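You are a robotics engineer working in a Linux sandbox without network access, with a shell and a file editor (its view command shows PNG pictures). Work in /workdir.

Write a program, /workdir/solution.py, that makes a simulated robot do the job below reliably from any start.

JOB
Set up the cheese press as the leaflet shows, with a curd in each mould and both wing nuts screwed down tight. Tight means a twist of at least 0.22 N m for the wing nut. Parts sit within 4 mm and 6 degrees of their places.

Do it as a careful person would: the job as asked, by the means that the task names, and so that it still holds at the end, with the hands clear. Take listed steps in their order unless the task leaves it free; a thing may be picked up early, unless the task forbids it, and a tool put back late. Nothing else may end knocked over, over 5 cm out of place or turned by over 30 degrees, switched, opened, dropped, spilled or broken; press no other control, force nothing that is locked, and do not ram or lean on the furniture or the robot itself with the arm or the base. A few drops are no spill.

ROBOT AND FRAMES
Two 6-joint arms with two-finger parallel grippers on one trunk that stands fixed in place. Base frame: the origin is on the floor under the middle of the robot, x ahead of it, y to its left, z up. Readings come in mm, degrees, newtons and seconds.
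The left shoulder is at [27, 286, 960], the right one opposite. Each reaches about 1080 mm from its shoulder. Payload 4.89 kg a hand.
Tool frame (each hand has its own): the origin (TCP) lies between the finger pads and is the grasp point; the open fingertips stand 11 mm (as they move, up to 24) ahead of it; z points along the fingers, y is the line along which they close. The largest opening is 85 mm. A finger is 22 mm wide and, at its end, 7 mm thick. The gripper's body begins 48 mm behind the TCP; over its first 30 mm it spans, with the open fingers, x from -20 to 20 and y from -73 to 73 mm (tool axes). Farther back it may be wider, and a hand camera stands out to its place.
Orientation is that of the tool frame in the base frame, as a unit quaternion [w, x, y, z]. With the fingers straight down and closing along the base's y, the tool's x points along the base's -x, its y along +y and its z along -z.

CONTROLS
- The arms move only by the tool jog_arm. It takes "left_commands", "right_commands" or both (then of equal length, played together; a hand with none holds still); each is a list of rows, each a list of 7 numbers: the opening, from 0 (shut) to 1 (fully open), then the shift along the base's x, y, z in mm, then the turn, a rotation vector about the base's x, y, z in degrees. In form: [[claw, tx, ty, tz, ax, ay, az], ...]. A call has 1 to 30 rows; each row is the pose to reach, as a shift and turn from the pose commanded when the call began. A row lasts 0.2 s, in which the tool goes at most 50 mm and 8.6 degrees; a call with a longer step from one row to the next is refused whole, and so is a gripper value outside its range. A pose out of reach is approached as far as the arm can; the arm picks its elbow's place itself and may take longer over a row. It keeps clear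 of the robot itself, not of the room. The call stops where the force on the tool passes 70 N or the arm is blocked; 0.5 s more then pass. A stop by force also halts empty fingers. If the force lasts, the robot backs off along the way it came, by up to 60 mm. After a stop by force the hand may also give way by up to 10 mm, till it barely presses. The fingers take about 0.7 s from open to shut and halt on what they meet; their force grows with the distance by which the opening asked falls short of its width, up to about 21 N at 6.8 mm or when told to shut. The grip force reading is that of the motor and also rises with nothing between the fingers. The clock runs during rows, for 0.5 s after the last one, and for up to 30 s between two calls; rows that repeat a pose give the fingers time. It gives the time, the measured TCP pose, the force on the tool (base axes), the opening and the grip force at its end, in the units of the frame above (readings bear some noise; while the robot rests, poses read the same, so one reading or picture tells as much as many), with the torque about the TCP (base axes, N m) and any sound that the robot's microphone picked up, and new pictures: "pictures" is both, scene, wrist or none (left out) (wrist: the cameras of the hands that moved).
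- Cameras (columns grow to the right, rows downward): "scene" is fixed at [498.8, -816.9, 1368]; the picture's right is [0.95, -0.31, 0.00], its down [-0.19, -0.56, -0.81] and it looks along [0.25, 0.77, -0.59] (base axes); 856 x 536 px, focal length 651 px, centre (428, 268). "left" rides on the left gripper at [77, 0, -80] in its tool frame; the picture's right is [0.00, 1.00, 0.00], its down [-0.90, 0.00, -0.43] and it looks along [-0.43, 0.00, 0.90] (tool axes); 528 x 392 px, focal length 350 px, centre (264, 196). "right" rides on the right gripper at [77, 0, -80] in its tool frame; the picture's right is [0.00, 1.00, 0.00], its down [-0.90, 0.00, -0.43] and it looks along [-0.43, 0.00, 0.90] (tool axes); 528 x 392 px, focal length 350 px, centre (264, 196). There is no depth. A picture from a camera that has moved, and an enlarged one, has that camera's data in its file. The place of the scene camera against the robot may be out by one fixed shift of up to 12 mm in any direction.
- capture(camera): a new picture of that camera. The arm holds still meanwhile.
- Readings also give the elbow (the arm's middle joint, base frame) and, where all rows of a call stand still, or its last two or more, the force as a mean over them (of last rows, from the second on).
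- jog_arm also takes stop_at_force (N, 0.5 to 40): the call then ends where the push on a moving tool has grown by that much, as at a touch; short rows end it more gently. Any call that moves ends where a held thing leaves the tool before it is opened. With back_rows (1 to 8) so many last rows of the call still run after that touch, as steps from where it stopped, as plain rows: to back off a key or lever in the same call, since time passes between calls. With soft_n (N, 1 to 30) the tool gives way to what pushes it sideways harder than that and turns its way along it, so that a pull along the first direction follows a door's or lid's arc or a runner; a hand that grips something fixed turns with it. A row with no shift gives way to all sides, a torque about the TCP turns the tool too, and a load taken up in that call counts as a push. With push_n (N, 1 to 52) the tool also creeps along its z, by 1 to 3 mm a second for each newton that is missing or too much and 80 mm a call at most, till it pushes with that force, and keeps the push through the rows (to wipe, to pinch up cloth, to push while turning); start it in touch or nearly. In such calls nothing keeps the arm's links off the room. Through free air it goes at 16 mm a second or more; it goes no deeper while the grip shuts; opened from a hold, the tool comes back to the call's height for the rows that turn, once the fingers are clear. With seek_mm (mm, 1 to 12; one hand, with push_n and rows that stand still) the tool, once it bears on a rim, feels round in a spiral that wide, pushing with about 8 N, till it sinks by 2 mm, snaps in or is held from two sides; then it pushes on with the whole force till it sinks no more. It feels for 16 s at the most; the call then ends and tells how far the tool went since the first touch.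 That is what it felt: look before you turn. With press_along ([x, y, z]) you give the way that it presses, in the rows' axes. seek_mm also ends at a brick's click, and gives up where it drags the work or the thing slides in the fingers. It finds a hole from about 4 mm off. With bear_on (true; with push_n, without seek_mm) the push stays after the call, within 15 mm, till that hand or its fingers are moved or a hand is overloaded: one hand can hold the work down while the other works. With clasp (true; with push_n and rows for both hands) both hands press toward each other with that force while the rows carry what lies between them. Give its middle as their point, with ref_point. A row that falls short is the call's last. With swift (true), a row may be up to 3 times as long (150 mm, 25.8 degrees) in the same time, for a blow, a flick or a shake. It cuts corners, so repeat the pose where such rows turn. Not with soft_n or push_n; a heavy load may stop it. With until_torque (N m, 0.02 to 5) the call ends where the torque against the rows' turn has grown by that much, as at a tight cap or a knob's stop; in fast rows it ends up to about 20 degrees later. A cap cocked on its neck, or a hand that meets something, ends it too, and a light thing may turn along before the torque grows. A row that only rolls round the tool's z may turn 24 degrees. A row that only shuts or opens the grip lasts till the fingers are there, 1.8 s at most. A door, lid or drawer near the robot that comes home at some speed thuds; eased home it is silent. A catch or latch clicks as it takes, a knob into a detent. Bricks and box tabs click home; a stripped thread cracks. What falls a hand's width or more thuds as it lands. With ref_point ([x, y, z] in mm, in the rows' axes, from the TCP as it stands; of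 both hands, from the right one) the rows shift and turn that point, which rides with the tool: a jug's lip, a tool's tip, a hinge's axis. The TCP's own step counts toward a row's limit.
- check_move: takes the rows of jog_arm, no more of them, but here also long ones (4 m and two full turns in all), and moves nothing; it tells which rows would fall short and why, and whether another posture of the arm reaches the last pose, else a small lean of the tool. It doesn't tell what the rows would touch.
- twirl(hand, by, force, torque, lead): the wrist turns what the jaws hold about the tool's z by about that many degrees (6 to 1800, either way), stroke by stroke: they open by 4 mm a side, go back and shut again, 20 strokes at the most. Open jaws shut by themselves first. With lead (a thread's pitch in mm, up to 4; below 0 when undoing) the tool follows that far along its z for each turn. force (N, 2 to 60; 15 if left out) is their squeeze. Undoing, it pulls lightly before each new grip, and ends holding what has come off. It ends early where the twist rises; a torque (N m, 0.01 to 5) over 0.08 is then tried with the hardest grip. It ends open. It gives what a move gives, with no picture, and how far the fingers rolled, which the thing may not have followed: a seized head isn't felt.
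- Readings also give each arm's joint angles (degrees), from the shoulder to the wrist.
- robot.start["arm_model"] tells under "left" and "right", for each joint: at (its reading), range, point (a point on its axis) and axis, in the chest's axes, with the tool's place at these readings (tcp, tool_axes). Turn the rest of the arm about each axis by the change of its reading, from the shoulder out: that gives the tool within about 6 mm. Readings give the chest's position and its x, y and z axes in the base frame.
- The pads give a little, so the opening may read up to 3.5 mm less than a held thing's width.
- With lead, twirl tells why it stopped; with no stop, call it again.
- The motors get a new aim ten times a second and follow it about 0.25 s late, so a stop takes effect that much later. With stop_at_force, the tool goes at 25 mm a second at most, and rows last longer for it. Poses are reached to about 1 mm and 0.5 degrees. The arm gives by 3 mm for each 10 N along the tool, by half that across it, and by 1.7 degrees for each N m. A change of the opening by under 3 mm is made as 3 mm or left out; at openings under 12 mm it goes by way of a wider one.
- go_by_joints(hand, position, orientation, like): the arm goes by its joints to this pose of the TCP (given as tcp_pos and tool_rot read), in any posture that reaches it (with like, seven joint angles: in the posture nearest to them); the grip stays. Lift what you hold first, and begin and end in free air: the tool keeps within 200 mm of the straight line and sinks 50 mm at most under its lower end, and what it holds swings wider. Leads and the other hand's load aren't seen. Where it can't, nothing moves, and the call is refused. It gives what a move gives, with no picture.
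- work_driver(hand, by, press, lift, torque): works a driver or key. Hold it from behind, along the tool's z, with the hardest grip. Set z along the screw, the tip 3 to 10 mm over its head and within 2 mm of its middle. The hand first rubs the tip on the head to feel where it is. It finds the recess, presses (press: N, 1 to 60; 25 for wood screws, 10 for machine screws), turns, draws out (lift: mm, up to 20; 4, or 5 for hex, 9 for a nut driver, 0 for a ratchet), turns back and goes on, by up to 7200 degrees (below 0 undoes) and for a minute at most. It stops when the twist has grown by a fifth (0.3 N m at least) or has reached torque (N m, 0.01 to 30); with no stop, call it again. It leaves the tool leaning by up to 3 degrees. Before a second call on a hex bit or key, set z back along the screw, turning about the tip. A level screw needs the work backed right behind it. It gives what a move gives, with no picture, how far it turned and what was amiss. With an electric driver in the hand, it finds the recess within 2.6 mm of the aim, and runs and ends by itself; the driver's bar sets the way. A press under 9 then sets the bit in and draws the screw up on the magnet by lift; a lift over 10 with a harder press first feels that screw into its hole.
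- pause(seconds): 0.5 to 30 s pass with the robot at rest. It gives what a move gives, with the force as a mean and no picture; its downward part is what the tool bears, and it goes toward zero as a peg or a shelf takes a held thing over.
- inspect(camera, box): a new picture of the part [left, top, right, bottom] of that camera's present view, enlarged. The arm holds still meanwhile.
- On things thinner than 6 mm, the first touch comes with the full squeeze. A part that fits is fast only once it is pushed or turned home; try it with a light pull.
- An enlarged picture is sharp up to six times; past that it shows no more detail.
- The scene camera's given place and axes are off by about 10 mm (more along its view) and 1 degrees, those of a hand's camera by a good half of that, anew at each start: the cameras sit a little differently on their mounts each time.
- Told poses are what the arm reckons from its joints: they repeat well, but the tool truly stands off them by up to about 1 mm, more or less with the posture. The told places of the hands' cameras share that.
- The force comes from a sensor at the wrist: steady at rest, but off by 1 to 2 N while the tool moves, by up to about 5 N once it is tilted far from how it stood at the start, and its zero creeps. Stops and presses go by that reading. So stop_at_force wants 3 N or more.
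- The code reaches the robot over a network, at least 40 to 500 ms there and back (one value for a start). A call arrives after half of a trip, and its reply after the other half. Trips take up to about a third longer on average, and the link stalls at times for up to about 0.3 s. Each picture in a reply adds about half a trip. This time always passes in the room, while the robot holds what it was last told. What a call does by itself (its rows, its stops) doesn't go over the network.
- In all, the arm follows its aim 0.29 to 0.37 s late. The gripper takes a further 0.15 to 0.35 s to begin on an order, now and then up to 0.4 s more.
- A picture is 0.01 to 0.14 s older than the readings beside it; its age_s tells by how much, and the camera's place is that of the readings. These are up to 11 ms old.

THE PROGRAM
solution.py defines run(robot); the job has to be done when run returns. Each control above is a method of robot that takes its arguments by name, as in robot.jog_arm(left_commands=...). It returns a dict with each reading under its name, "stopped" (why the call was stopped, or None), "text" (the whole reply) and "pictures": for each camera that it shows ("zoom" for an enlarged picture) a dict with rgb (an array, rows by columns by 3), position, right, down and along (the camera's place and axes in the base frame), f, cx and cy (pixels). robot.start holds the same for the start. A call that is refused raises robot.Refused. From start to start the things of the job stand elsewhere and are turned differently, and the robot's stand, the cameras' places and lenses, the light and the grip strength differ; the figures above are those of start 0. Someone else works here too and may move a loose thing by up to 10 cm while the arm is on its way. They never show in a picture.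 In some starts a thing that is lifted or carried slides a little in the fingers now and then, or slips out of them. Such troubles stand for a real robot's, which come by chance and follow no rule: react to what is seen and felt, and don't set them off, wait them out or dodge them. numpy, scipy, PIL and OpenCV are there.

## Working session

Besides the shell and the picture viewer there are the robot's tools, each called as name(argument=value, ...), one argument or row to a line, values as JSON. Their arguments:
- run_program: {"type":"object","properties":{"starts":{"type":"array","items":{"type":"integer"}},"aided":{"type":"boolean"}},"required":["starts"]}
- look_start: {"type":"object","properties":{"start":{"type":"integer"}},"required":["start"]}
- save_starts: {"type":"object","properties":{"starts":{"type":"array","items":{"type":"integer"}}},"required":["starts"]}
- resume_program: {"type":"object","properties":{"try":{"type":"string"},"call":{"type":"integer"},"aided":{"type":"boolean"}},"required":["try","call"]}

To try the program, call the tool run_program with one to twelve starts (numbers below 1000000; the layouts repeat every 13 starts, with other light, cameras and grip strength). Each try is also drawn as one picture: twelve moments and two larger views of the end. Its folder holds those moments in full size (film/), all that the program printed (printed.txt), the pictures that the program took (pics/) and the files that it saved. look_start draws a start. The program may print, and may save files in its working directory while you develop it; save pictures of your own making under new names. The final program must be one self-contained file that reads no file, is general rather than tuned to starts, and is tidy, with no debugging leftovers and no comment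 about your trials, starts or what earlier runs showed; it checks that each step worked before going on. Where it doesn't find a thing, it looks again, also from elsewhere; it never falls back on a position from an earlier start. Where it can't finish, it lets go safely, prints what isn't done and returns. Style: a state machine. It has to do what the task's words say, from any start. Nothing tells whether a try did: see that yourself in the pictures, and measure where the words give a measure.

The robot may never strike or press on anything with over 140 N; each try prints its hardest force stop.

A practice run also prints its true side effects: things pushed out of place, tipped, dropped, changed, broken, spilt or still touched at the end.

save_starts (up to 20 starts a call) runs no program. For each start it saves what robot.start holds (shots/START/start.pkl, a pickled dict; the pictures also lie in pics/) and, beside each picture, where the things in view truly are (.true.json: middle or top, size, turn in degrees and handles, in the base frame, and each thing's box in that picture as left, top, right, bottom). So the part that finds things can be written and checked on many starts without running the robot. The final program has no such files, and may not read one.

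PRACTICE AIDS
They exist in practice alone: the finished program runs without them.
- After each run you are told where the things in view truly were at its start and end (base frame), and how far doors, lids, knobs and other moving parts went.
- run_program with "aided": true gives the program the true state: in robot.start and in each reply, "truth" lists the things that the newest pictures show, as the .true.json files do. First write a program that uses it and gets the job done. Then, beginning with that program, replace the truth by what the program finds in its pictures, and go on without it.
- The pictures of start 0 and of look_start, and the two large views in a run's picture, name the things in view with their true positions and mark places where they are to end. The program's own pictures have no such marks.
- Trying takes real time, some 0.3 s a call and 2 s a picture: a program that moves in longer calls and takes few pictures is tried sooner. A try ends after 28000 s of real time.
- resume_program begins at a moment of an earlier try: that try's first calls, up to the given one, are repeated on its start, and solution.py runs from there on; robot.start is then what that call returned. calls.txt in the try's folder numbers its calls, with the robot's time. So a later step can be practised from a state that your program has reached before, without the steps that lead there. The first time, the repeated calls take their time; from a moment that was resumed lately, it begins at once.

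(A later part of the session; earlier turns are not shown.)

```bash
cd /workdir; ls runs/010_start0; wc -l runs/010_start0/log.txt; cat runs/010_start0/log.txt | cut -c1-220 | head -300
```

```text
calls.txt
film
film.png
log.txt
ov
pics
printed.txt
solution.py
st
798 runs/010_start0/log.txt
[0 0s] SURVEY  
[34 54s]    search base 1 [('0.76', [823.0, -83.0, 839.0], 0)] rest 0.76
[34 54s]    search red bar 1 [('0.88', [905.0, -349.0, 756.0], 0)] rest 0.00
[34 54s]    search wooden bar 1 [('0.86', [825.0, -352.0, 757.0], 0)] rest 0.36
[34 54s]    search pan 1 [('0.79', [895.0, 125.0, 749.0], 0)] rest 0.00
[34 54s]    search mould 2 [('0.84', [805.0, 130.0, 771.0], 0), ('0.82', [695.0, 168.0, 771.0], 0)] rest 0.40
[34 54s]    search curd 2 [('0.73', [709.0, 251.0, 766.0], 0), ('0.70', [702.0, 61.0, 766.0], 0)] rest 0.41
[34 54s]    search wing nut 2 [('0.76', [690.0, -406.0, 751.0], 89), ('0.69', [753.0, -380.0, 751.0], 92)] rest 0.00
[34 54s]    search spring 2 [('0.73', [702.0, -288.0, 756.0], 0), ('0.66', [949.0, -280.0, 756.0], 0)] rest 0.40
[34 54s]    search follower 2 [('0.69', [780.0, 248.0, 761.0], 0), ('0.68', [905.0, 272.0, 761.0], 0)] rest 0.35
[34 54s] LOCATE base [823.2 -82.9 838.4]
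[38 87s]    fit#1 base 0.86 moved [ 0.   0.  -0.2] tilt 0.1 ERR [ 0.2  0.1 -0.7] tilt 0
[38 87s] TAKE base [823.2 -82.9 838.3]
[38 87s]    grasp right lean 0 cost 0.0 [ 736.8 -107.5  922.9] 8 22.0
[40 90s]    fit#2 base 0.91 moved [ 0.  -0.1 -0. ] tilt 0.1 ERR [ 0.3 -0.  -0.8] tilt 0
[40 90s]    fit#3 base 0.89 moved [ 0.  -0.1 -0.1] tilt 0.1 ERR [ 0.3  0.  -0.8] tilt 0
[41 94s]    feel left None [-0.1  0.2 -0.1]
[44 98s] CARRY base [823.3 -83.  838.2]
[45 98s]    held#4 base 0.56 w 8.1 d [1.1 0.2 9.4] [-0.1 -0.4 -0. ] ERR [ 1.9  1.  -7.5] tilt 1
[45 98s] SET_DOWN base [823.9 -82.  847.5]
[47 104s]    feel left None [-0.5 -0.9 -8.3]
[49 107s] CHECK_SET_DOWN base [ 759.  -108.4  838.4]
[53 113s]    fit#5 base 0.55 moved [-4.2  0.2 -0.1] tilt 0.5 ERR [ 2.8 -1.2 -0.7] tilt 0
[53 113s] LOCATE pan [895.3 125.  749.4]
[57 121s]    fit#6 pan 0.89 moved [0.1 0.5 0. ] tilt 0.1 ERR [-0.6  0.5 -0.5] tilt 0
[57 121s] TAKE pan [895.4 125.5 749.5]
[57 121s]    grasp left lean 0 cost 0.5 [895.4 125.5 770.9] 9.6 23.6
[59 124s]    fit#7 pan 0.87 moved [ 0.2 -0.1  0.1] tilt 0.1 ERR [-0.4  0.4 -0.4] tilt 0
[59 124s]    fit#8 pan 0.88 moved [ 0.1 -0.1  0. ] tilt 0.1 ERR [-0.5  0.4 -0.5] tilt 0
[60 127s]    feel left None [-0.2  0.   0.1]
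[62 130s] CARRY pan [895.5 125.4 749.5]
[63 130s]    held#9 pan 0.87 w 9.9 d [-0.5  0.2  0.1] [-0.2  0.6  0.1] ERR [-0.5 -0.2 -0.1] tilt 0
[65 139s] FIT_IN pan [895.5 125.8 774.9]
[66 139s]    fit#10 base 0.64 moved [-2.3  1.1  0. ] tilt 0.5 ERR [ 0.5 -0.2 -0.7] tilt 0
[67 139s]    held#11 pan 0.90 w 9.9 d [-0.1  0.  -0. ] [ 0.  -0.2 -0. ] ERR [-0.2  0.5 -0.2] tilt 1
[69 143s]    stop: stopped in row 7 (left hand): the force on the tool changed by as much as was asked; the commanded pose now li [-0.2, 0.3, -0.4] 
[69 143s]    feel left 1.0 [-0.2  0.3 -0.4]
[71 146s] CHECK_FITTED pan [ 752.5 -107.2  779.4]
[72 146s]    fit#12 pan 0.84 moved [-0.5 -0.3 -1.7] tilt 1.1 ERR [-1.1 -0.5 -0.3] tilt 0
[72 146s] ** The pan is in, 1.8 mm off.
[72 146s] LOCATE mould [805.3 130.4 770.6]
[75 150s]    fit#13 mould 0.94 moved [-0.2  0.1  0.1] tilt 0.0 ERR [-0.9 -0.6 -0.3] tilt 0
[75 150s] TAKE mould [805.1 130.4 770.7]
[75 150s]    grasp left lean 0 cost 0.0 [805.1 130.4 798.9] 51 65.0
[77 154s]    fit#14 mould 0.93 moved [ 0.2 -0.1  0.2] tilt 0.2 ERR [-0.7 -0.7 -0.2] tilt 0
[77 154s]    fit#15 mould 0.93 moved [ 0.2 -0.  -0.1] tilt 0.0 ERR [-0.7 -0.6 -0.4] tilt 0
[78 158s]    feel left None [ 0.1 -0.6  0. ]
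[80 162s] CARRY mould [805.3 130.4 770.6]
[81 162s]    held#16 mould 0.95 w 49.9 d [0.3 0.1 0.3] [-0.3  0.3  0. ] ERR [-0.7 -0.5 -0.4] tilt 0
[82 169s] FIT_IN mould [805.3 130.5 794.6]
[83 169s]    fit#17 base 0.85 moved [-0.8  0.   0. ] tilt 0.5 ERR [-0.3 -0.1 -0.7] tilt 0
[84 169s]    held#18 mould 0.91 w 49.9 d [-0.1  0.   0.1] [-0.  -0.1  0. ] ERR [-0.8 -0.2 -0.7] tilt 0
[84 169s]    fit#19 pan 0.64 moved [ 0.3 -0.7 -0. ] tilt 1.3 ERR [-1.5 -1.1  1.4] tilt 0
[86 173s]    feel left None [-1.1 -0.2  3.6]
[88 176s] CHECK_FITTED mould [ 738.2 -136.7  803. ]
[89 176s]    fit#20 mould 0.91 moved [-0.2  0.4 -0.3] tilt 1.1 ERR [-1.1 -0.3 -0.3] tilt 0
[89 176s] ** The mould is in, 0.5 mm off.
[89 176s] LOCATE mould [695.1 168.  770.8]
[92 179s]    fit#21 mould 0.94 moved [-0.1 -0.   0.2] tilt 0.0 ERR [-1.  -0.  -0.1] tilt 0
[92 179s] TAKE mould [695.  168.  770.9]
[92 179s]    grasp left lean 0 cost 0.0 [695.  168.  799.2] 51 65.0
[94 184s]    fit#22 mould 0.93 moved [-0.1  0.1 -0.3] tilt 0.1 ERR [-1.1  0.1 -0.4] tilt 0
[94 184s]    fit#23 mould 0.93 moved [-0.   0.1 -0.3] tilt 0.0 ERR [-1.   0.1 -0.4] tilt 0
[95 188s]    feel left None [-0.5 -0.4 -0.5]
[97 192s] CARRY mould [695.  168.1 770.6]
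[98 192s]    held#24 mould 0.83 w 50.7 d [ 0.7 -0.  -0.6] [ 0.2 -0.3  0. ] ERR [-0.3 -0.6 -0.3] tilt 0
[99 198s] FIT_IN mould [693.7 167.4 795.7]
[100 198s]    fit#25 base 0.82 moved [0.1 0.  0. ] tilt 0.5 ERR [-0.2 -0.1 -0.7] tilt 0
[101 198s]    held#26 mould 0.90 w 50.7 d [-0.1 -0.   0.1] [ 0.  -0.1  0. ] ERR [-1.  -0.3 -0.9] tilt 0
[101 198s]    fit#27 pan 0.74 moved [ 0.8  1.1 -0. ] tilt 1.4 ERR [-0.7 -0.   1.4] tilt 0
[103 202s]    feel left None [-0.6 -0.1  2.9]
[105 206s] CHECK_FITTED mould [765.6 -78.5 803. ]
[106 206s]    fit#28 mould 0.91 moved [-0.3 -0.5 -0.4] tilt 1.1 ERR [-0.6  0.1 -0.4] tilt 0
[106 206s] ** The mould is in, 0.7 mm off.
[106 206s] LOCATE curd [702.5  61.2 766.1]
[109 209s]    fit#29 curd 0.69 moved [-0.2 -0.1 -0.2] tilt 0.0 ERR [-0.8  0.1 -0.1] tilt 0
[109 209s] TAKE curd [702.2  61.1 765.9]
[109 209s]    grasp left lean 0 cost 0.0 [702.2  61.2 798.3] 42 56.0
[111 212s]    fit#30 curd 0.70 moved [-0.  -0.3 -0.4] tilt 0.3 ERR [-0.8 -0.1 -0.5] tilt 0
[111 212s]    fit#31 curd 0.70 moved [-0.1 -0.2 -0.4] tilt 0.0 ERR [-0.8 -0.  -0.5] tilt 0
[112 216s]    feel left None [-0.4 -0.4 -0.4]
[114 219s] CARRY curd [702.2  61.  765.5]
[115 219s]    held#32 curd 0.84 w 41.1 d [-0.1  0.1  0.2] [-0.  -0.1 -0. ] ERR [-1.  -0.4 -0.8] tilt 0
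[117 228s] FIT_IN curd [702.   60.6 790.2]
[118 228s]    fit#33 base 0.81 moved [ 0.1 -0.   0. ] tilt 0.5 ERR [-0.1 -0.1 -0.7] tilt 0
[119 228s]    held#34 curd 0.89 w 41.1 d [-0.  0.  0.] [ 0.  -0.1  0. ] ERR [-0.9  0.8 -0.7] tilt 0
[119 228s]    fit#35 mould 0.87 moved [ 0.2 -0.3  0. ] tilt 1.5 ERR [-0.7 -0.6  0. ] tilt 0
[121 233s]    feel left None [-0.5 -0.1 -0.5]
[123 236s] CHECK_FITTED curd [ 738.3 -136.6  798.3]
[124 236s]    fit#36 curd 0.84 moved [ 0.  -0.6 -1.1] tilt 1.2 ERR [-0.7 -0.2 -0.8] tilt 0
[124 236s] ** The curd is in, 1.3 mm off.
[124 236s] LOCATE curd [709.5 251.4 765.9]
[127 240s]    fit#37 curd 0.72 moved [ 0.1  0.4 -0.2] tilt 0.0 ERR [-0.4 -0.2 -0.3] tilt 0
[127 240s] TAKE curd [709.6 251.8 765.7]
[127 240s]    grasp left lean 0 cost 0.0 [709.6 251.8 798.1] 42 56.0
[129 243s]    fit#38 curd 0.75 moved [-0.4 -0.3 -0.4] tilt 0.3 ERR [-0.8 -0.4 -0.7] tilt 0
[129 243s]    fit#39 curd 0.71 moved [-0.3 -0.1 -0.4] tilt 0.0 ERR [-0.7 -0.3 -0.7] tilt 0
[130 247s]    feel left None [-0.3 -0.6 -0.3]
[132 250s] CARRY curd [709.3 251.7 765.3]
[133 250s]    held#40 curd 0.82 w 41.1 d [-0.3  0.1  0.4] [-0.1 -0.1 -0. ] ERR [-1.3 -0.2 -1.1] tilt 0
[135 260s] FIT_IN curd [708.7 251.8 789.9]
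[136 260s]    fit#41 base 0.82 moved [-0.2 -0.1  0. ] tilt 0.5 ERR [-0.2 -0.2 -0.7] tilt 0
[137 260s]    held#42 curd 0.84 w 41.1 d [-0.1  0.  -0. ] [-0.1  0.  -0. ] ERR [-0.3 -0.6 -0.6] tilt 1
[137 260s]    fit#43 mould 0.80 moved [-0.2  0.1  0. ] tilt 1.5 ERR [-0.9  0.1  0. ] tilt 0
[139 264s]    feel left None [-0.6 -1.1 -1.2]
[141 267s] CHECK_FITTED curd [765.1 -78.9 798.3]
[142 267s]    fit#44 curd 0.80 moved [-0.2  0.  -1. ] tilt 1.2 ERR [-0.1  0.1 -0.7] tilt 0
[142 267s] ** The curd is in, 1.1 mm off.
[142 267s] LOCATE follower [779.6 247.6 760.7]
[145 270s]    fit#45 follower 0.87 moved [-0.1  0.1  0. ] tilt 0.0 ERR [-0.5 -0.3 -0.2] tilt 0
[145 270s] TAKE follower [779.5 247.7 760.8]
[145 270s]    grasp left lean 0 cost 0.0 [779.5 247.7 786.4] 22 36.0
[147 274s]    fit#46 follower 0.89 moved [ 0.  -0.   0.2] tilt 0.4 ERR [-0.4 -0.3 -0.1] tilt 0
[147 274s]    fit#47 follower 0.88 moved [ 0. -0.  0.] tilt 0.0 ERR [-0.4 -0.3 -0.2] tilt 0
[148 278s]    feel left None [ 0.  -0.7 -0.2]
[150 281s] CARRY follower [779.6 247.7 760.8]
[151 281s]    held#48 follower 0.84 w 21.6 d [-0.5 -0.   0.9] [ 0.2 -0.1  0. ] ERR [-0.  -0.3 -0.9] tilt 0
[152 287s] FIT_IN follower [780.  247.7 785.1]
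[153 287s]    fit#49 base 0.51 moved [-1.8  0.7  0. ] tilt 0.5 ERR [-4.1 -7.5 -0.7] tilt 0
[154 287s]    held#50 follower 0.88 w 21.6 d [-0.1  0.   0.3] [0.1 0.1 0. ] ERR [-0.7 -0.5 -1. ] tilt 0
[154 287s]    fit#51 mould 0.28 moved [ 0.5 -0.  -0. ] tilt 1.8 ERR [-4.2 -7.5  0. ] tilt 0
[156 290s]    stop: stopped in row 4 (left hand): the force on the tool changed by as much as was asked; the commanded pose now li [-0.9, -0.1, 0.3] 
[156 290s]    feel left 11.8 [-0.9 -0.1  0.3]
[156 290s] ** The follower stuck 11.8 mm over its seat.
[158 292s]    fit#52 base 0.58 moved [ 0.1 -0.1 -0. ] tilt 0.5 ERR [-4.  -7.7 -0.7] tilt 0
[159 292s]    held#53 follower 0.88 w 21.6 d [-0.1  0.  -0. ] [ 0.  -0.1 -0. ] ERR [-1.2 -0.8 -1.3] tilt 0
[159 292s]    fit#54 mould 0.24 moved [ 0.2 -0.1 -0. ] tilt 1.9 ERR [-4.4 -7.7  0. ] tilt 0
[161 294s]    stop: stopped in row 4 (left hand): the force on the tool changed by as much as was asked; the commanded pose now li [-0.3, 0.3, 0.6] 
[161 294s]    feel left 11.8 [-0.3  0.3  0.6]
[161 294s] ** The follower stuck 11.8 mm over its seat.
[163 296s]    fit#55 base 0.58 moved [ 0.3  0.2 -0. ] tilt 0.5 ERR [-3.7 -7.5 -0.7] tilt 0
[164 296s]    held#56 follower 0.87 w 21.6 d [-0.1 -0.   0.2] [-0.  -0.4 -0. ] ERR [-1.  -0.9 -1.9] tilt 0
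[164 296s]    fit#57 mould 0.29 moved [-0.6  0.4 -0. ] tilt 2.0 ERR [-4.9 -7.   0. ] tilt 0
[166 299s]    stop: stopped in row 4 (left hand): the force on the tool changed by as much as was asked; the commanded pose now li [-0.4, -0.3, -0.1] 
[166 299s]    feel left 11.4 [-0.4 -0.3 -0.1]
[166 299s] ** The follower stuck 11.4 mm over its seat.
[167 300s] SET_ASIDE follower [ 737.  -136.9  856.1]
[167 300s] SET_DOWN follower [ 737.  -136.9  856.1]
[169 306s]    stop: stopped in row 8 (left hand): the force on the tool changed by as much as was asked; the commanded pose now li [-0.3, -0.2, 0.2] 
[169 306s]    feel left 6.4 [-0.3 -0.2  0.2]
[171 309s] CHECK_SET_DOWN follower [674.4 100.2 760. ]
[173 311s]    fit#58 follower 0.78 moved [-0.5 -0.3  0. ] tilt 1.0 ERR [-1.1 -0.  -1. ] tilt 0
[173 311s] LOCATE follower [673.9 100.  760. ]
[176 313s]    fit#59 follower 0.80 moved [0.5 0.2 0. ] tilt 1.0 ERR [-0.6  0.2 -1. ] tilt 0
[176 313s] TAKE follower [674.4 100.2 760. ]
[176 313s]    grasp left lean 1 cost 0.0 [674.4 100.2 785.7] 22 36.0
[179 324s]    fit#60 follower 0.87 moved [0.  0.  0.2] tilt 1.0 ERR [-0.6  0.2 -0.8] tilt 0
[179 324s]    fit#61 follower 0.84 moved [0.  0.  0.1] tilt 1.0 ERR [-0.6  0.2 -0.9] tilt 0
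[180 328s]    feel left None [-0.2 -0.3  0.1]
[182 331s] CARRY follower [674.4 100.2 760.1]
[183 331s]    held#62 follower 0.92 w 21.6 d [-0.5  0.1  0.8] [-0.   0.2  0. ] ERR [-0.6  0.4 -1.8] tilt 0
[184 337s] FIT_IN follower [674.4 100.4 784.2]
[185 337s]    fit#63 base 0.52 moved [-0.3 -0.4  0. ] tilt 0.5 ERR [-4.  -7.8 -0.7] tilt 0
[186 337s]    held#64 follower 0.83 w 21.6 d [ 0.1 -0.  -0.2] [-0.1  0.2  0. ] ERR [-0.6 -0.2 -1.5] tilt 0
[186 337s]    fit#65 mould 0.34 moved [ 0.4  0.7 -0. ] tilt 2.1 ERR [-4.3 -7.1  0. ] tilt 0
[188 340s]    stop: stopped in row 4 (left hand): the force on the tool changed by as much as was asked; the commanded pose now li [-0.5, -0.1, 0.5] 
[188 340s]    feel left 12.1 [-0.5 -0.1  0.5]
[188 340s] ** The follower stuck 12.1 mm over its seat.
[190 342s]    fit#66 base 0.49 moved [ 0.1 -0.1  0. ] tilt 0.5 ERR [-4.  -7.9 -0.7] tilt 0
[191 342s]    held#67 follower 0.85 w 21.6 d [ 0. -0. -0.] [ 0.   0.2 -0. ] ERR [ 0.3 -0.3 -0.6] tilt 0
[191 342s]    fit#68 mould 0.28 moved [0.6 0.  0. ] tilt 2.2 ERR [-4.  -7.8  0. ] tilt 0
[193 344s]    stop: stopped in row 4 (left hand): the force on the tool changed by as much as was asked; the commanded pose now li [-0.3, -0.5, -0.2] 
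[193 344s]    feel left 12.2 [-0.3 -0.5 -0.2]
[193 344s] ** The follower stuck 12.2 mm over its seat.
[195 346s]    fit#69 base 0.48 moved [-0.2 -0.1  0. ] tilt 0.5 ERR [-4.1 -8.  -0.7] tilt 0
[196 346s]    held#70 follower 0.83 w 21.6 d [ 0. -0. -0.] [ 0.1  0.  -0. ] ERR [ 0.  -0.5 -0.6] tilt 0
[196 346s]    fit#71 mould 0.32 moved [ 0.5  0.7 -0. ] tilt 2.3 ERR [-4.2 -7.2 -0. ] tilt 0
[198 349s]    stop: stopped in row 4 (left hand): the force on the tool changed by as much as was asked; the commanded pose now li [-0.5, -0.2, 0.2] 
[198 349s]    feel left 12.0 [-0.5 -0.2  0.2]
[198 349s] ** The follower stuck 12.0 mm over its seat.
[199 350s] SET_ASIDE follower [ 738.  -137.5  856.4]
[199 350s] SET_DOWN follower [ 738.  -137.5  856.4]
[201 359s]    stop: stopped in row 9 (left hand): the force on the tool changed by as much as was asked; the commanded pose now li [0.0, 0.0, -0.2] 
[201 359s]    feel left 7.0 [ 0.   0.  -0.2]
[203 362s] CHECK_SET_DOWN follower [674.3  99.3 760. ]
[205 363s]    fit#72 follower 0.79 moved [-0.1  0.   0. ] tilt 1.0 ERR [-0.8  0.4 -1. ] tilt 0
[205 363s] LOCATE follower [674.2  99.4 760. ]
[208 365s]    fit#73 follower 0.81 moved [ 0. -0.  0.] tilt 1.0 ERR [-0.8  0.3 -1. ] tilt 0
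[208 365s] TAKE follower [674.2  99.3 760. ]
[208 365s]    grasp left lean 1 cost 0.0 [674.2  99.3 785.7] 22 36.0
[210 370s]    fit#74 follower 0.88 moved [ 0.3 -0.3  0.2] tilt 1.0 ERR [-0.5  0.1 -0.8] tilt 0
[210 370s]    fit#75 follower 0.85 moved [ 0.1 -0.3  0.5] tilt 1.0 ERR [-0.7  0.1 -0.4] tilt 0
[211 374s]    feel left None [-0.5 -0.4 -0.2]
[213 377s] CARRY follower [674.3  99.1 760.6]
[214 377s]    held#76 follower 0.86 w 21.6 d [0.1 0.1 0.3] [-0.1  0.3  0. ] ERR [-0.1  0.2 -0.5] tilt 0
[215 381s] FIT_IN follower [673.9  99.2 785.5]
[216 381s]    fit#77 base 0.54 moved [0.6 1.3 0. ] tilt 0.5 ERR [-3.5 -6.7 -0.7] tilt 0
[217 381s]    held#78 follower 0.83 w 21.6 d [-0.1  0.1  0.1] [-0.2 -0.   0. ] ERR [-0.  -0.4 -1.3] tilt 0
[217 381s]    fit#79 mould 0.35 moved [0.5 0.2 0. ] tilt 2.4 ERR [-3.6 -6.5 -0. ] tilt 0
[219 384s]    stop: stopped in row 4 (left hand): the force on the tool changed by as much as was asked; the commanded pose now li [-0.3, -0.3, 0.9] 
[219 384s]    feel left 12.1 [-0.3 -0.3  0.9]
[219 384s] ** The follower stuck 12.1 mm over its seat.
[221 385s]    fit#80 base 0.55 moved [-0.1 -0.   0. ] tilt 0.5 ERR [-3.6 -6.7 -0.7] tilt 0
[222 385s]    held#81 follower 0.81 w 21.6 d [-0. -0.  0.] [-0.   0.3  0. ] ERR [-0.1 -0.2 -1.1] tilt 0
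[222 385s]    fit#82 mould 0.32 moved [ 0.  -0.3 -0. ] tilt 2.5 ERR [-4.2 -7.  -0. ] tilt 0
[224 388s]    stop: stopped in row 4 (left hand): the force on the tool changed by as much as was asked; the commanded pose now li [-0.5, -0.6, 0.2] 
[224 388s]    feel left 11.9 [-0.5 -0.6  0.2]
[224 388s] ** The follower stuck 11.9 mm over its seat.
[226 390s]    fit#83 base 0.55 moved [0.1 0.1 0. ] tilt 0.5 ERR [-3.6 -6.6 -0.7] tilt 0
[227 390s]    held#84 follower 0.79 w 21.6 d [0.  0.  0.1] [-0.1  0.5  0. ] ERR [ 0.1 -0.4 -1.5] tilt 1
[227 390s]    fit#85 mould 0.34 moved [ 0.3 -0.   0. ] tilt 2.6 ERR [-3.8 -6.6 -0. ] tilt 0
[229 393s]    stop: stopped in row 4 (left hand): the force on the tool changed by as much as was asked; the commanded pose now li [0.0, 0.1, 0.3] 
[229 393s]    feel left 11.8 [0.  0.1 0.3]
[229 393s] ** The follower stuck 11.8 mm over its seat.
[230 394s] SET_ASIDE follower [ 737.1 -136.4  856.5]
[230 394s] SET_DOWN follower [ 737.1 -136.4  856.5]
[232 401s]    stop: stopped in row 9 (left hand): the force on the tool changed by as much as was asked; the commanded pose now li [-0.5, 0.0, 0.5] 
[232 401s]    feel left 7.1 [-0.5  0.   0.5]
[234 404s] CHECK_SET_DOWN follower [674.3 100.  760. ]
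[236 406s]    fit#86 follower 0.82 moved [-0.1 -0.2  0. ] tilt 1.0 ERR [-0.8 -0.2 -1. ] tilt 0
[236 406s] LOCATE follower [674.2  99.8 760. ]
[239 407s]    fit#87 follower 0.65 moved [-0.1  0.2  0. ] tilt 1.0 ERR [-0.9  0.  -0.9] tilt 0
[239 407s] TAKE follower [674.1 100.  760.1]
[239 407s]    grasp left lean 1 cost 0.0 [674.1 100.  785.7] 22 36.0
[241 413s]    fit#88 follower 0.86 moved [ 0.1 -0.5  0.2] tilt 1.0 ERR [-0.9 -0.5 -0.7] tilt 0
[241 413s]    fit#89 follower 0.74 moved [-0.1 -0.2  0.5] tilt 1.0 ERR [-1.  -0.1 -0.4] tilt 0
[242 416s]    feel left None [-0.6 -1.  -0.4]
[244 420s] CARRY follower [674.   99.9 760.6]
[245 420s]    held#90 follower 0.87 w 21.6 d [ 0.4 -0.1  0.4] [ 0.2 -0.  -0. ] ERR [-0.1 -0.5 -1.2] tilt 0
[246 424s] FIT_IN follower [673.9  99.5 784.8]
[247 424s]    fit#91 base 0.66 moved [0.7 0.8 0. ] tilt 0.5 ERR [-2.8 -5.9 -0.7] tilt 0
[248 424s]    held#92 follower 0.89 w 21.6 d [-0.1  0.   0.3] [ 0.2  0.  -0. ] ERR [-0.4 -0.6 -1.3] tilt 1
[248 424s]    fit#93 mould 0.30 moved [ 0.6  0.7 -0. ] tilt 2.7 ERR [-2.8 -5.2 -0. ] tilt 0
[250 427s]    stop: stopped in row 4 (left hand): the force on the tool changed by as much as was asked; the commanded pose now li [-0.2, -0.4, -0.2] 
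[250 427s]    feel left 11.6 [-0.2 -0.4 -0.2]
[250 427s] ** The follower stuck 11.6 mm over its seat.
[252 428s]    fit#94 base 0.63 moved [-0.4 -0.2  0. ] tilt 0.5 ERR [-3.3 -6.1 -0.7] tilt 0
[253 428s]    held#95 follower 0.89 w 21.6 d [-0.1  0.   0. ] [-0.  -0.3 -0. ] ERR [-1.4 -0.8 -1.4] tilt 0
[253 428s]    fit#96 mould 0.30 moved [ 0.2  0.5 -0. ] tilt 2.8 ERR [-3.7 -5.6 -0. ] tilt 0
[255 431s]    stop: stopped in row 4 (left hand): the force on the tool changed by as much as was asked; the commanded pose now li [-0.6, -0.2, 0.1] 
[255 431s]    feel left 11.8 [-0.6 -0.2  0.1]
[255 431s] ** The follower stuck 11.8 mm over its seat.
[257 433s]    fit#97 base 0.63 moved [0.2 0.1 0. ] tilt 0.5 ERR [-3.1 -6.  -0.7] tilt 0
[258 433s]    held#98 follower 0.90 w 21.6 d [-0.1  0.  -0. ] [-0.  -0.6 -0. ] ERR [-1.1 -0.  -1.7] tilt 1
[258 433s]    fit#99 mould 0.30 moved [ 0.   0.7 -0. ] tilt 2.8 ERR [-3.5 -5.2 -0. ] tilt 0
[260 436s]    stop: stopped in row 4 (left hand): the force on the tool changed by as much as was asked; the commanded pose now li [-0.8, -0.1, 0.4] 
[260 436s]    feel left 11.7 [-0.8 -0.1  0.4]
[260 436s] ** The follower stuck 11.7 mm over its seat.
[261 437s] SET_ASIDE follower [ 737.9 -135.   856.3]
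[261 437s] SET_DOWN follower [ 737.9 -135.   856.3]
[263 444s]    stop: stopped in row 9 (left hand): the force on the tool changed by as much as was asked; the commanded pose now li [0.0, -0.4, -0.6] 
[263 444s]    feel left 6.8 [ 0.  -0.4 -0.6]
[265 446s] CHECK_SET_DOWN follower [674.6  99.8 760. ]
[267 448s]    fit#100 follower 0.88 moved [-0.2  0.1  0. ] tilt 1.0 ERR [-0.6 -0.1 -1. ] tilt 0
[267 448s] LOCATE follower [674.4  99.9 760. ]
[270 450s]    fit#101 follower 0.86 moved [ 0.3 -0.3  0. ] tilt 1.0 ERR [-0.3 -0.4 -1. ] tilt 0
[270 450s] TAKE follower [674.7  99.6 760. ]
[270 450s]    grasp left lean 1 cost 0.0 [674.7  99.6 785.7] 22 36.0
[272 456s]    fit#102 follower 0.81 moved [-0.3  0.3  0.1] tilt 1.0 ERR [-0.6 -0.  -0.8] tilt 0
[272 456s]    fit#103 follower 0.84 moved [-0.2  0.3  0.5] tilt 1.0 ERR [-0.5 -0.1 -0.4] tilt 0
[273 459s]    feel left None [-0.5 -0.1 -0.6]
[275 463s] CARRY follower [674.5  99.9 760.6]
[276 463s]    held#104 follower 0.88 w 21.6 d [ 0.3 -0.   1. ] [ 0.1 -0.2 -0. ] ERR [-0.9 -0.5 -0.6] tilt 0
[277 467s] FIT_IN follower [674.1  99.5 784.4]
[278 467s]    fit#105 base 0.64 moved [-0.3 -0.1  0. ] tilt 0.5 ERR [-3.4 -6.1 -0.7] tilt 0
[279 467s]    held#106 follower 0.89 w 21.6 d [-0.1 -0.   0.1] [ 0.1 -0.   0. ] ERR [-1.  -0.2 -1. ] tilt 0
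[279 467s]    fit#107 mould 0.32 moved [-0.2  0.6  0. ] tilt 2.9 ERR [-4.1 -5.5 -0. ] tilt 0
[281 470s]    stop: stopped in row 4 (left hand): the force on the tool changed by as much as was asked; the commanded pose now li [-0.5, -0.3, 0.4] 
[281 470s]    feel left 11.7 [-0.5 -0.3  0.4]
[281 470s] ** The follower stuck 11.7 mm over its seat.
[283 471s]    fit#108 base 0.64 moved [0.3 0.2 0. ] tilt 0.5 ERR [-3.1 -5.9 -0.7] tilt 0
[284 471s]    held#109 follower 0.90 w 21.6 d [-0.2 -0.   0.1] [ 0.1 -0.4  0. ] ERR [-1.1 -0.3 -1.2] tilt 1
[284 471s]    fit#110 mould 0.41 moved [-1.   1.2 -0. ] tilt 3.0 ERR [-4.6 -4.7 -0. ] tilt 0
[286 474s]    stop: stopped in row 4 (left hand): the force on the tool changed by as much as was asked; the commanded pose now li [-0.2, -0.2, 0.2] 
[286 474s]    feel left 11.7 [-0.2 -0.2  0.2]
[286 474s] ** The follower stuck 11.7 mm over its seat.
[288 476s]    fit#111 base 0.64 moved [-0.2 -0.1  0. ] tilt 0.5 ERR [-3.2 -6.  -0.7] tilt 0
[289 476s]    held#112 follower 0.89 w 21.6 d [ 0.   0.  -0.1] [ 0.  -0.4  0. ] ERR [-1.  -0.4 -1.3] tilt 0
[289 476s]    fit#113 mould 0.37 moved [-1.   1.2  0. ] tilt 3.1 ERR [-4.8 -4.8 -0. ] tilt 0
[291 478s]    stop: stopped in row 4 (left hand): the force on the tool changed by as much as was asked; the commanded pose now li [-0.5, 0.4, 0.2] 
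[291 478s]    feel left 11.7 [-0.5  0.4  0.2]
[291 478s] ** The follower stuck 11.7 mm over its seat.
[292 480s] SET_ASIDE follower [ 738.  -135.4  856.7]
[292 480s] SET_DOWN follower [ 738.  -135.4  856.7]
[294 486s]    stop: stopped in row 8 (left hand): the force on the tool changed by as much as was asked; the commanded pose now li [-0.6, -0.8, 0.4] 
[294 486s]    feel left 6.8 [-0.6 -0.8  0.4]
[296 489s] CHECK_SET_DOWN follower [674.4 100.1 760. ]
[298 491s]    fit#114 follower 0.84 moved [-0.2 -0.1  0. ] tilt 1.0 ERR [-0.8  0.  -1. ] tilt 0
[298 491s] LOCATE follower [674.2 100.  760. ]
[301 492s]    fit#115 follower 0.82 moved [0.1 0.1 0. ] tilt 1.0 ERR [-0.7  0.1 -0.9] tilt 0
[301 492s] TAKE follower [674.3 100.1 760.1]
[301 492s]    grasp left lean 1 cost 0.0 [674.3 100.1 785.7] 22 36.0
[304 503s]    fit#116 follower 0.86 moved [0.1 0.1 0.2] tilt 1.0 ERR [-0.6  0.2 -0.8] tilt 0
[304 503s]    fit#117 follower 0.85 moved [0.1 0.1 0.3] tilt 1.0 ERR [-0.6  0.2 -0.7] tilt 0
[305 507s]    feel left None [-0.2 -0.1 -0.4]
[307 511s] CARRY follower [674.4 100.2 760.3]
[308 511s]    held#118 follower 0.91 w 21.6 d [-0.2  0.1  0.8] [-0.1  0.   0. ] ERR [-0.5  0.4 -1. ] tilt 0
[309 515s] FIT_IN follower [674.5 100.4 785. ]
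[310 515s]    fit#119 base 0.54 moved [-0.3 -0.6  0. ] tilt 0.5 ERR [-3.5 -6.6 -0.7] tilt 0
[311 515s]    held#120 follower 0.84 w 21.6 d [ 0.   0.1 -0.2] [-0.1 -0.1 -0. ] ERR [-0.6  0.4 -0.9] tilt 0
[311 515s]    fit#121 mould 0.37 moved [0.2 0.  0. ] tilt 3.2 ERR [-3.9 -6.6 -0. ] tilt 0
[313 518s]    stop: stopped in row 4 (left hand): the force on the tool changed by as much as was asked; the commanded pose now li [-0.3, -0.1, 0.1] 
[313 518s]    feel left 11.9 [-0.3 -0.1  0.1]
[313 518s] ** The follower stuck 11.9 mm over its seat.
[315 519s]    fit#122 base 0.55 moved [-0.1  0.   0. ] tilt 0.5 ERR [-3.7 -6.6 -0.7] tilt 0
[316 519s]    held#123 follower 0.84 w 21.6 d [-0. -0.  0.] [-0.   0.2  0. ] ERR [-0.4 -0.2 -1.3] tilt 1
[316 519s]    fit#124 mould 0.35 moved [0.3 0.4 0. ] tilt 3.2 ERR [-3.9 -6.2 -0. ] tilt 0
[318 522s]    stop: stopped in row 4 (left hand): the force on the tool changed by as much as was asked; the commanded pose now li [-0.4, 0.3, -0.5] 
[318 522s]    feel left 12.1 [-0.4  0.3 -0.5]
[318 522s] ** The follower stuck 12.1 mm over its seat.
```

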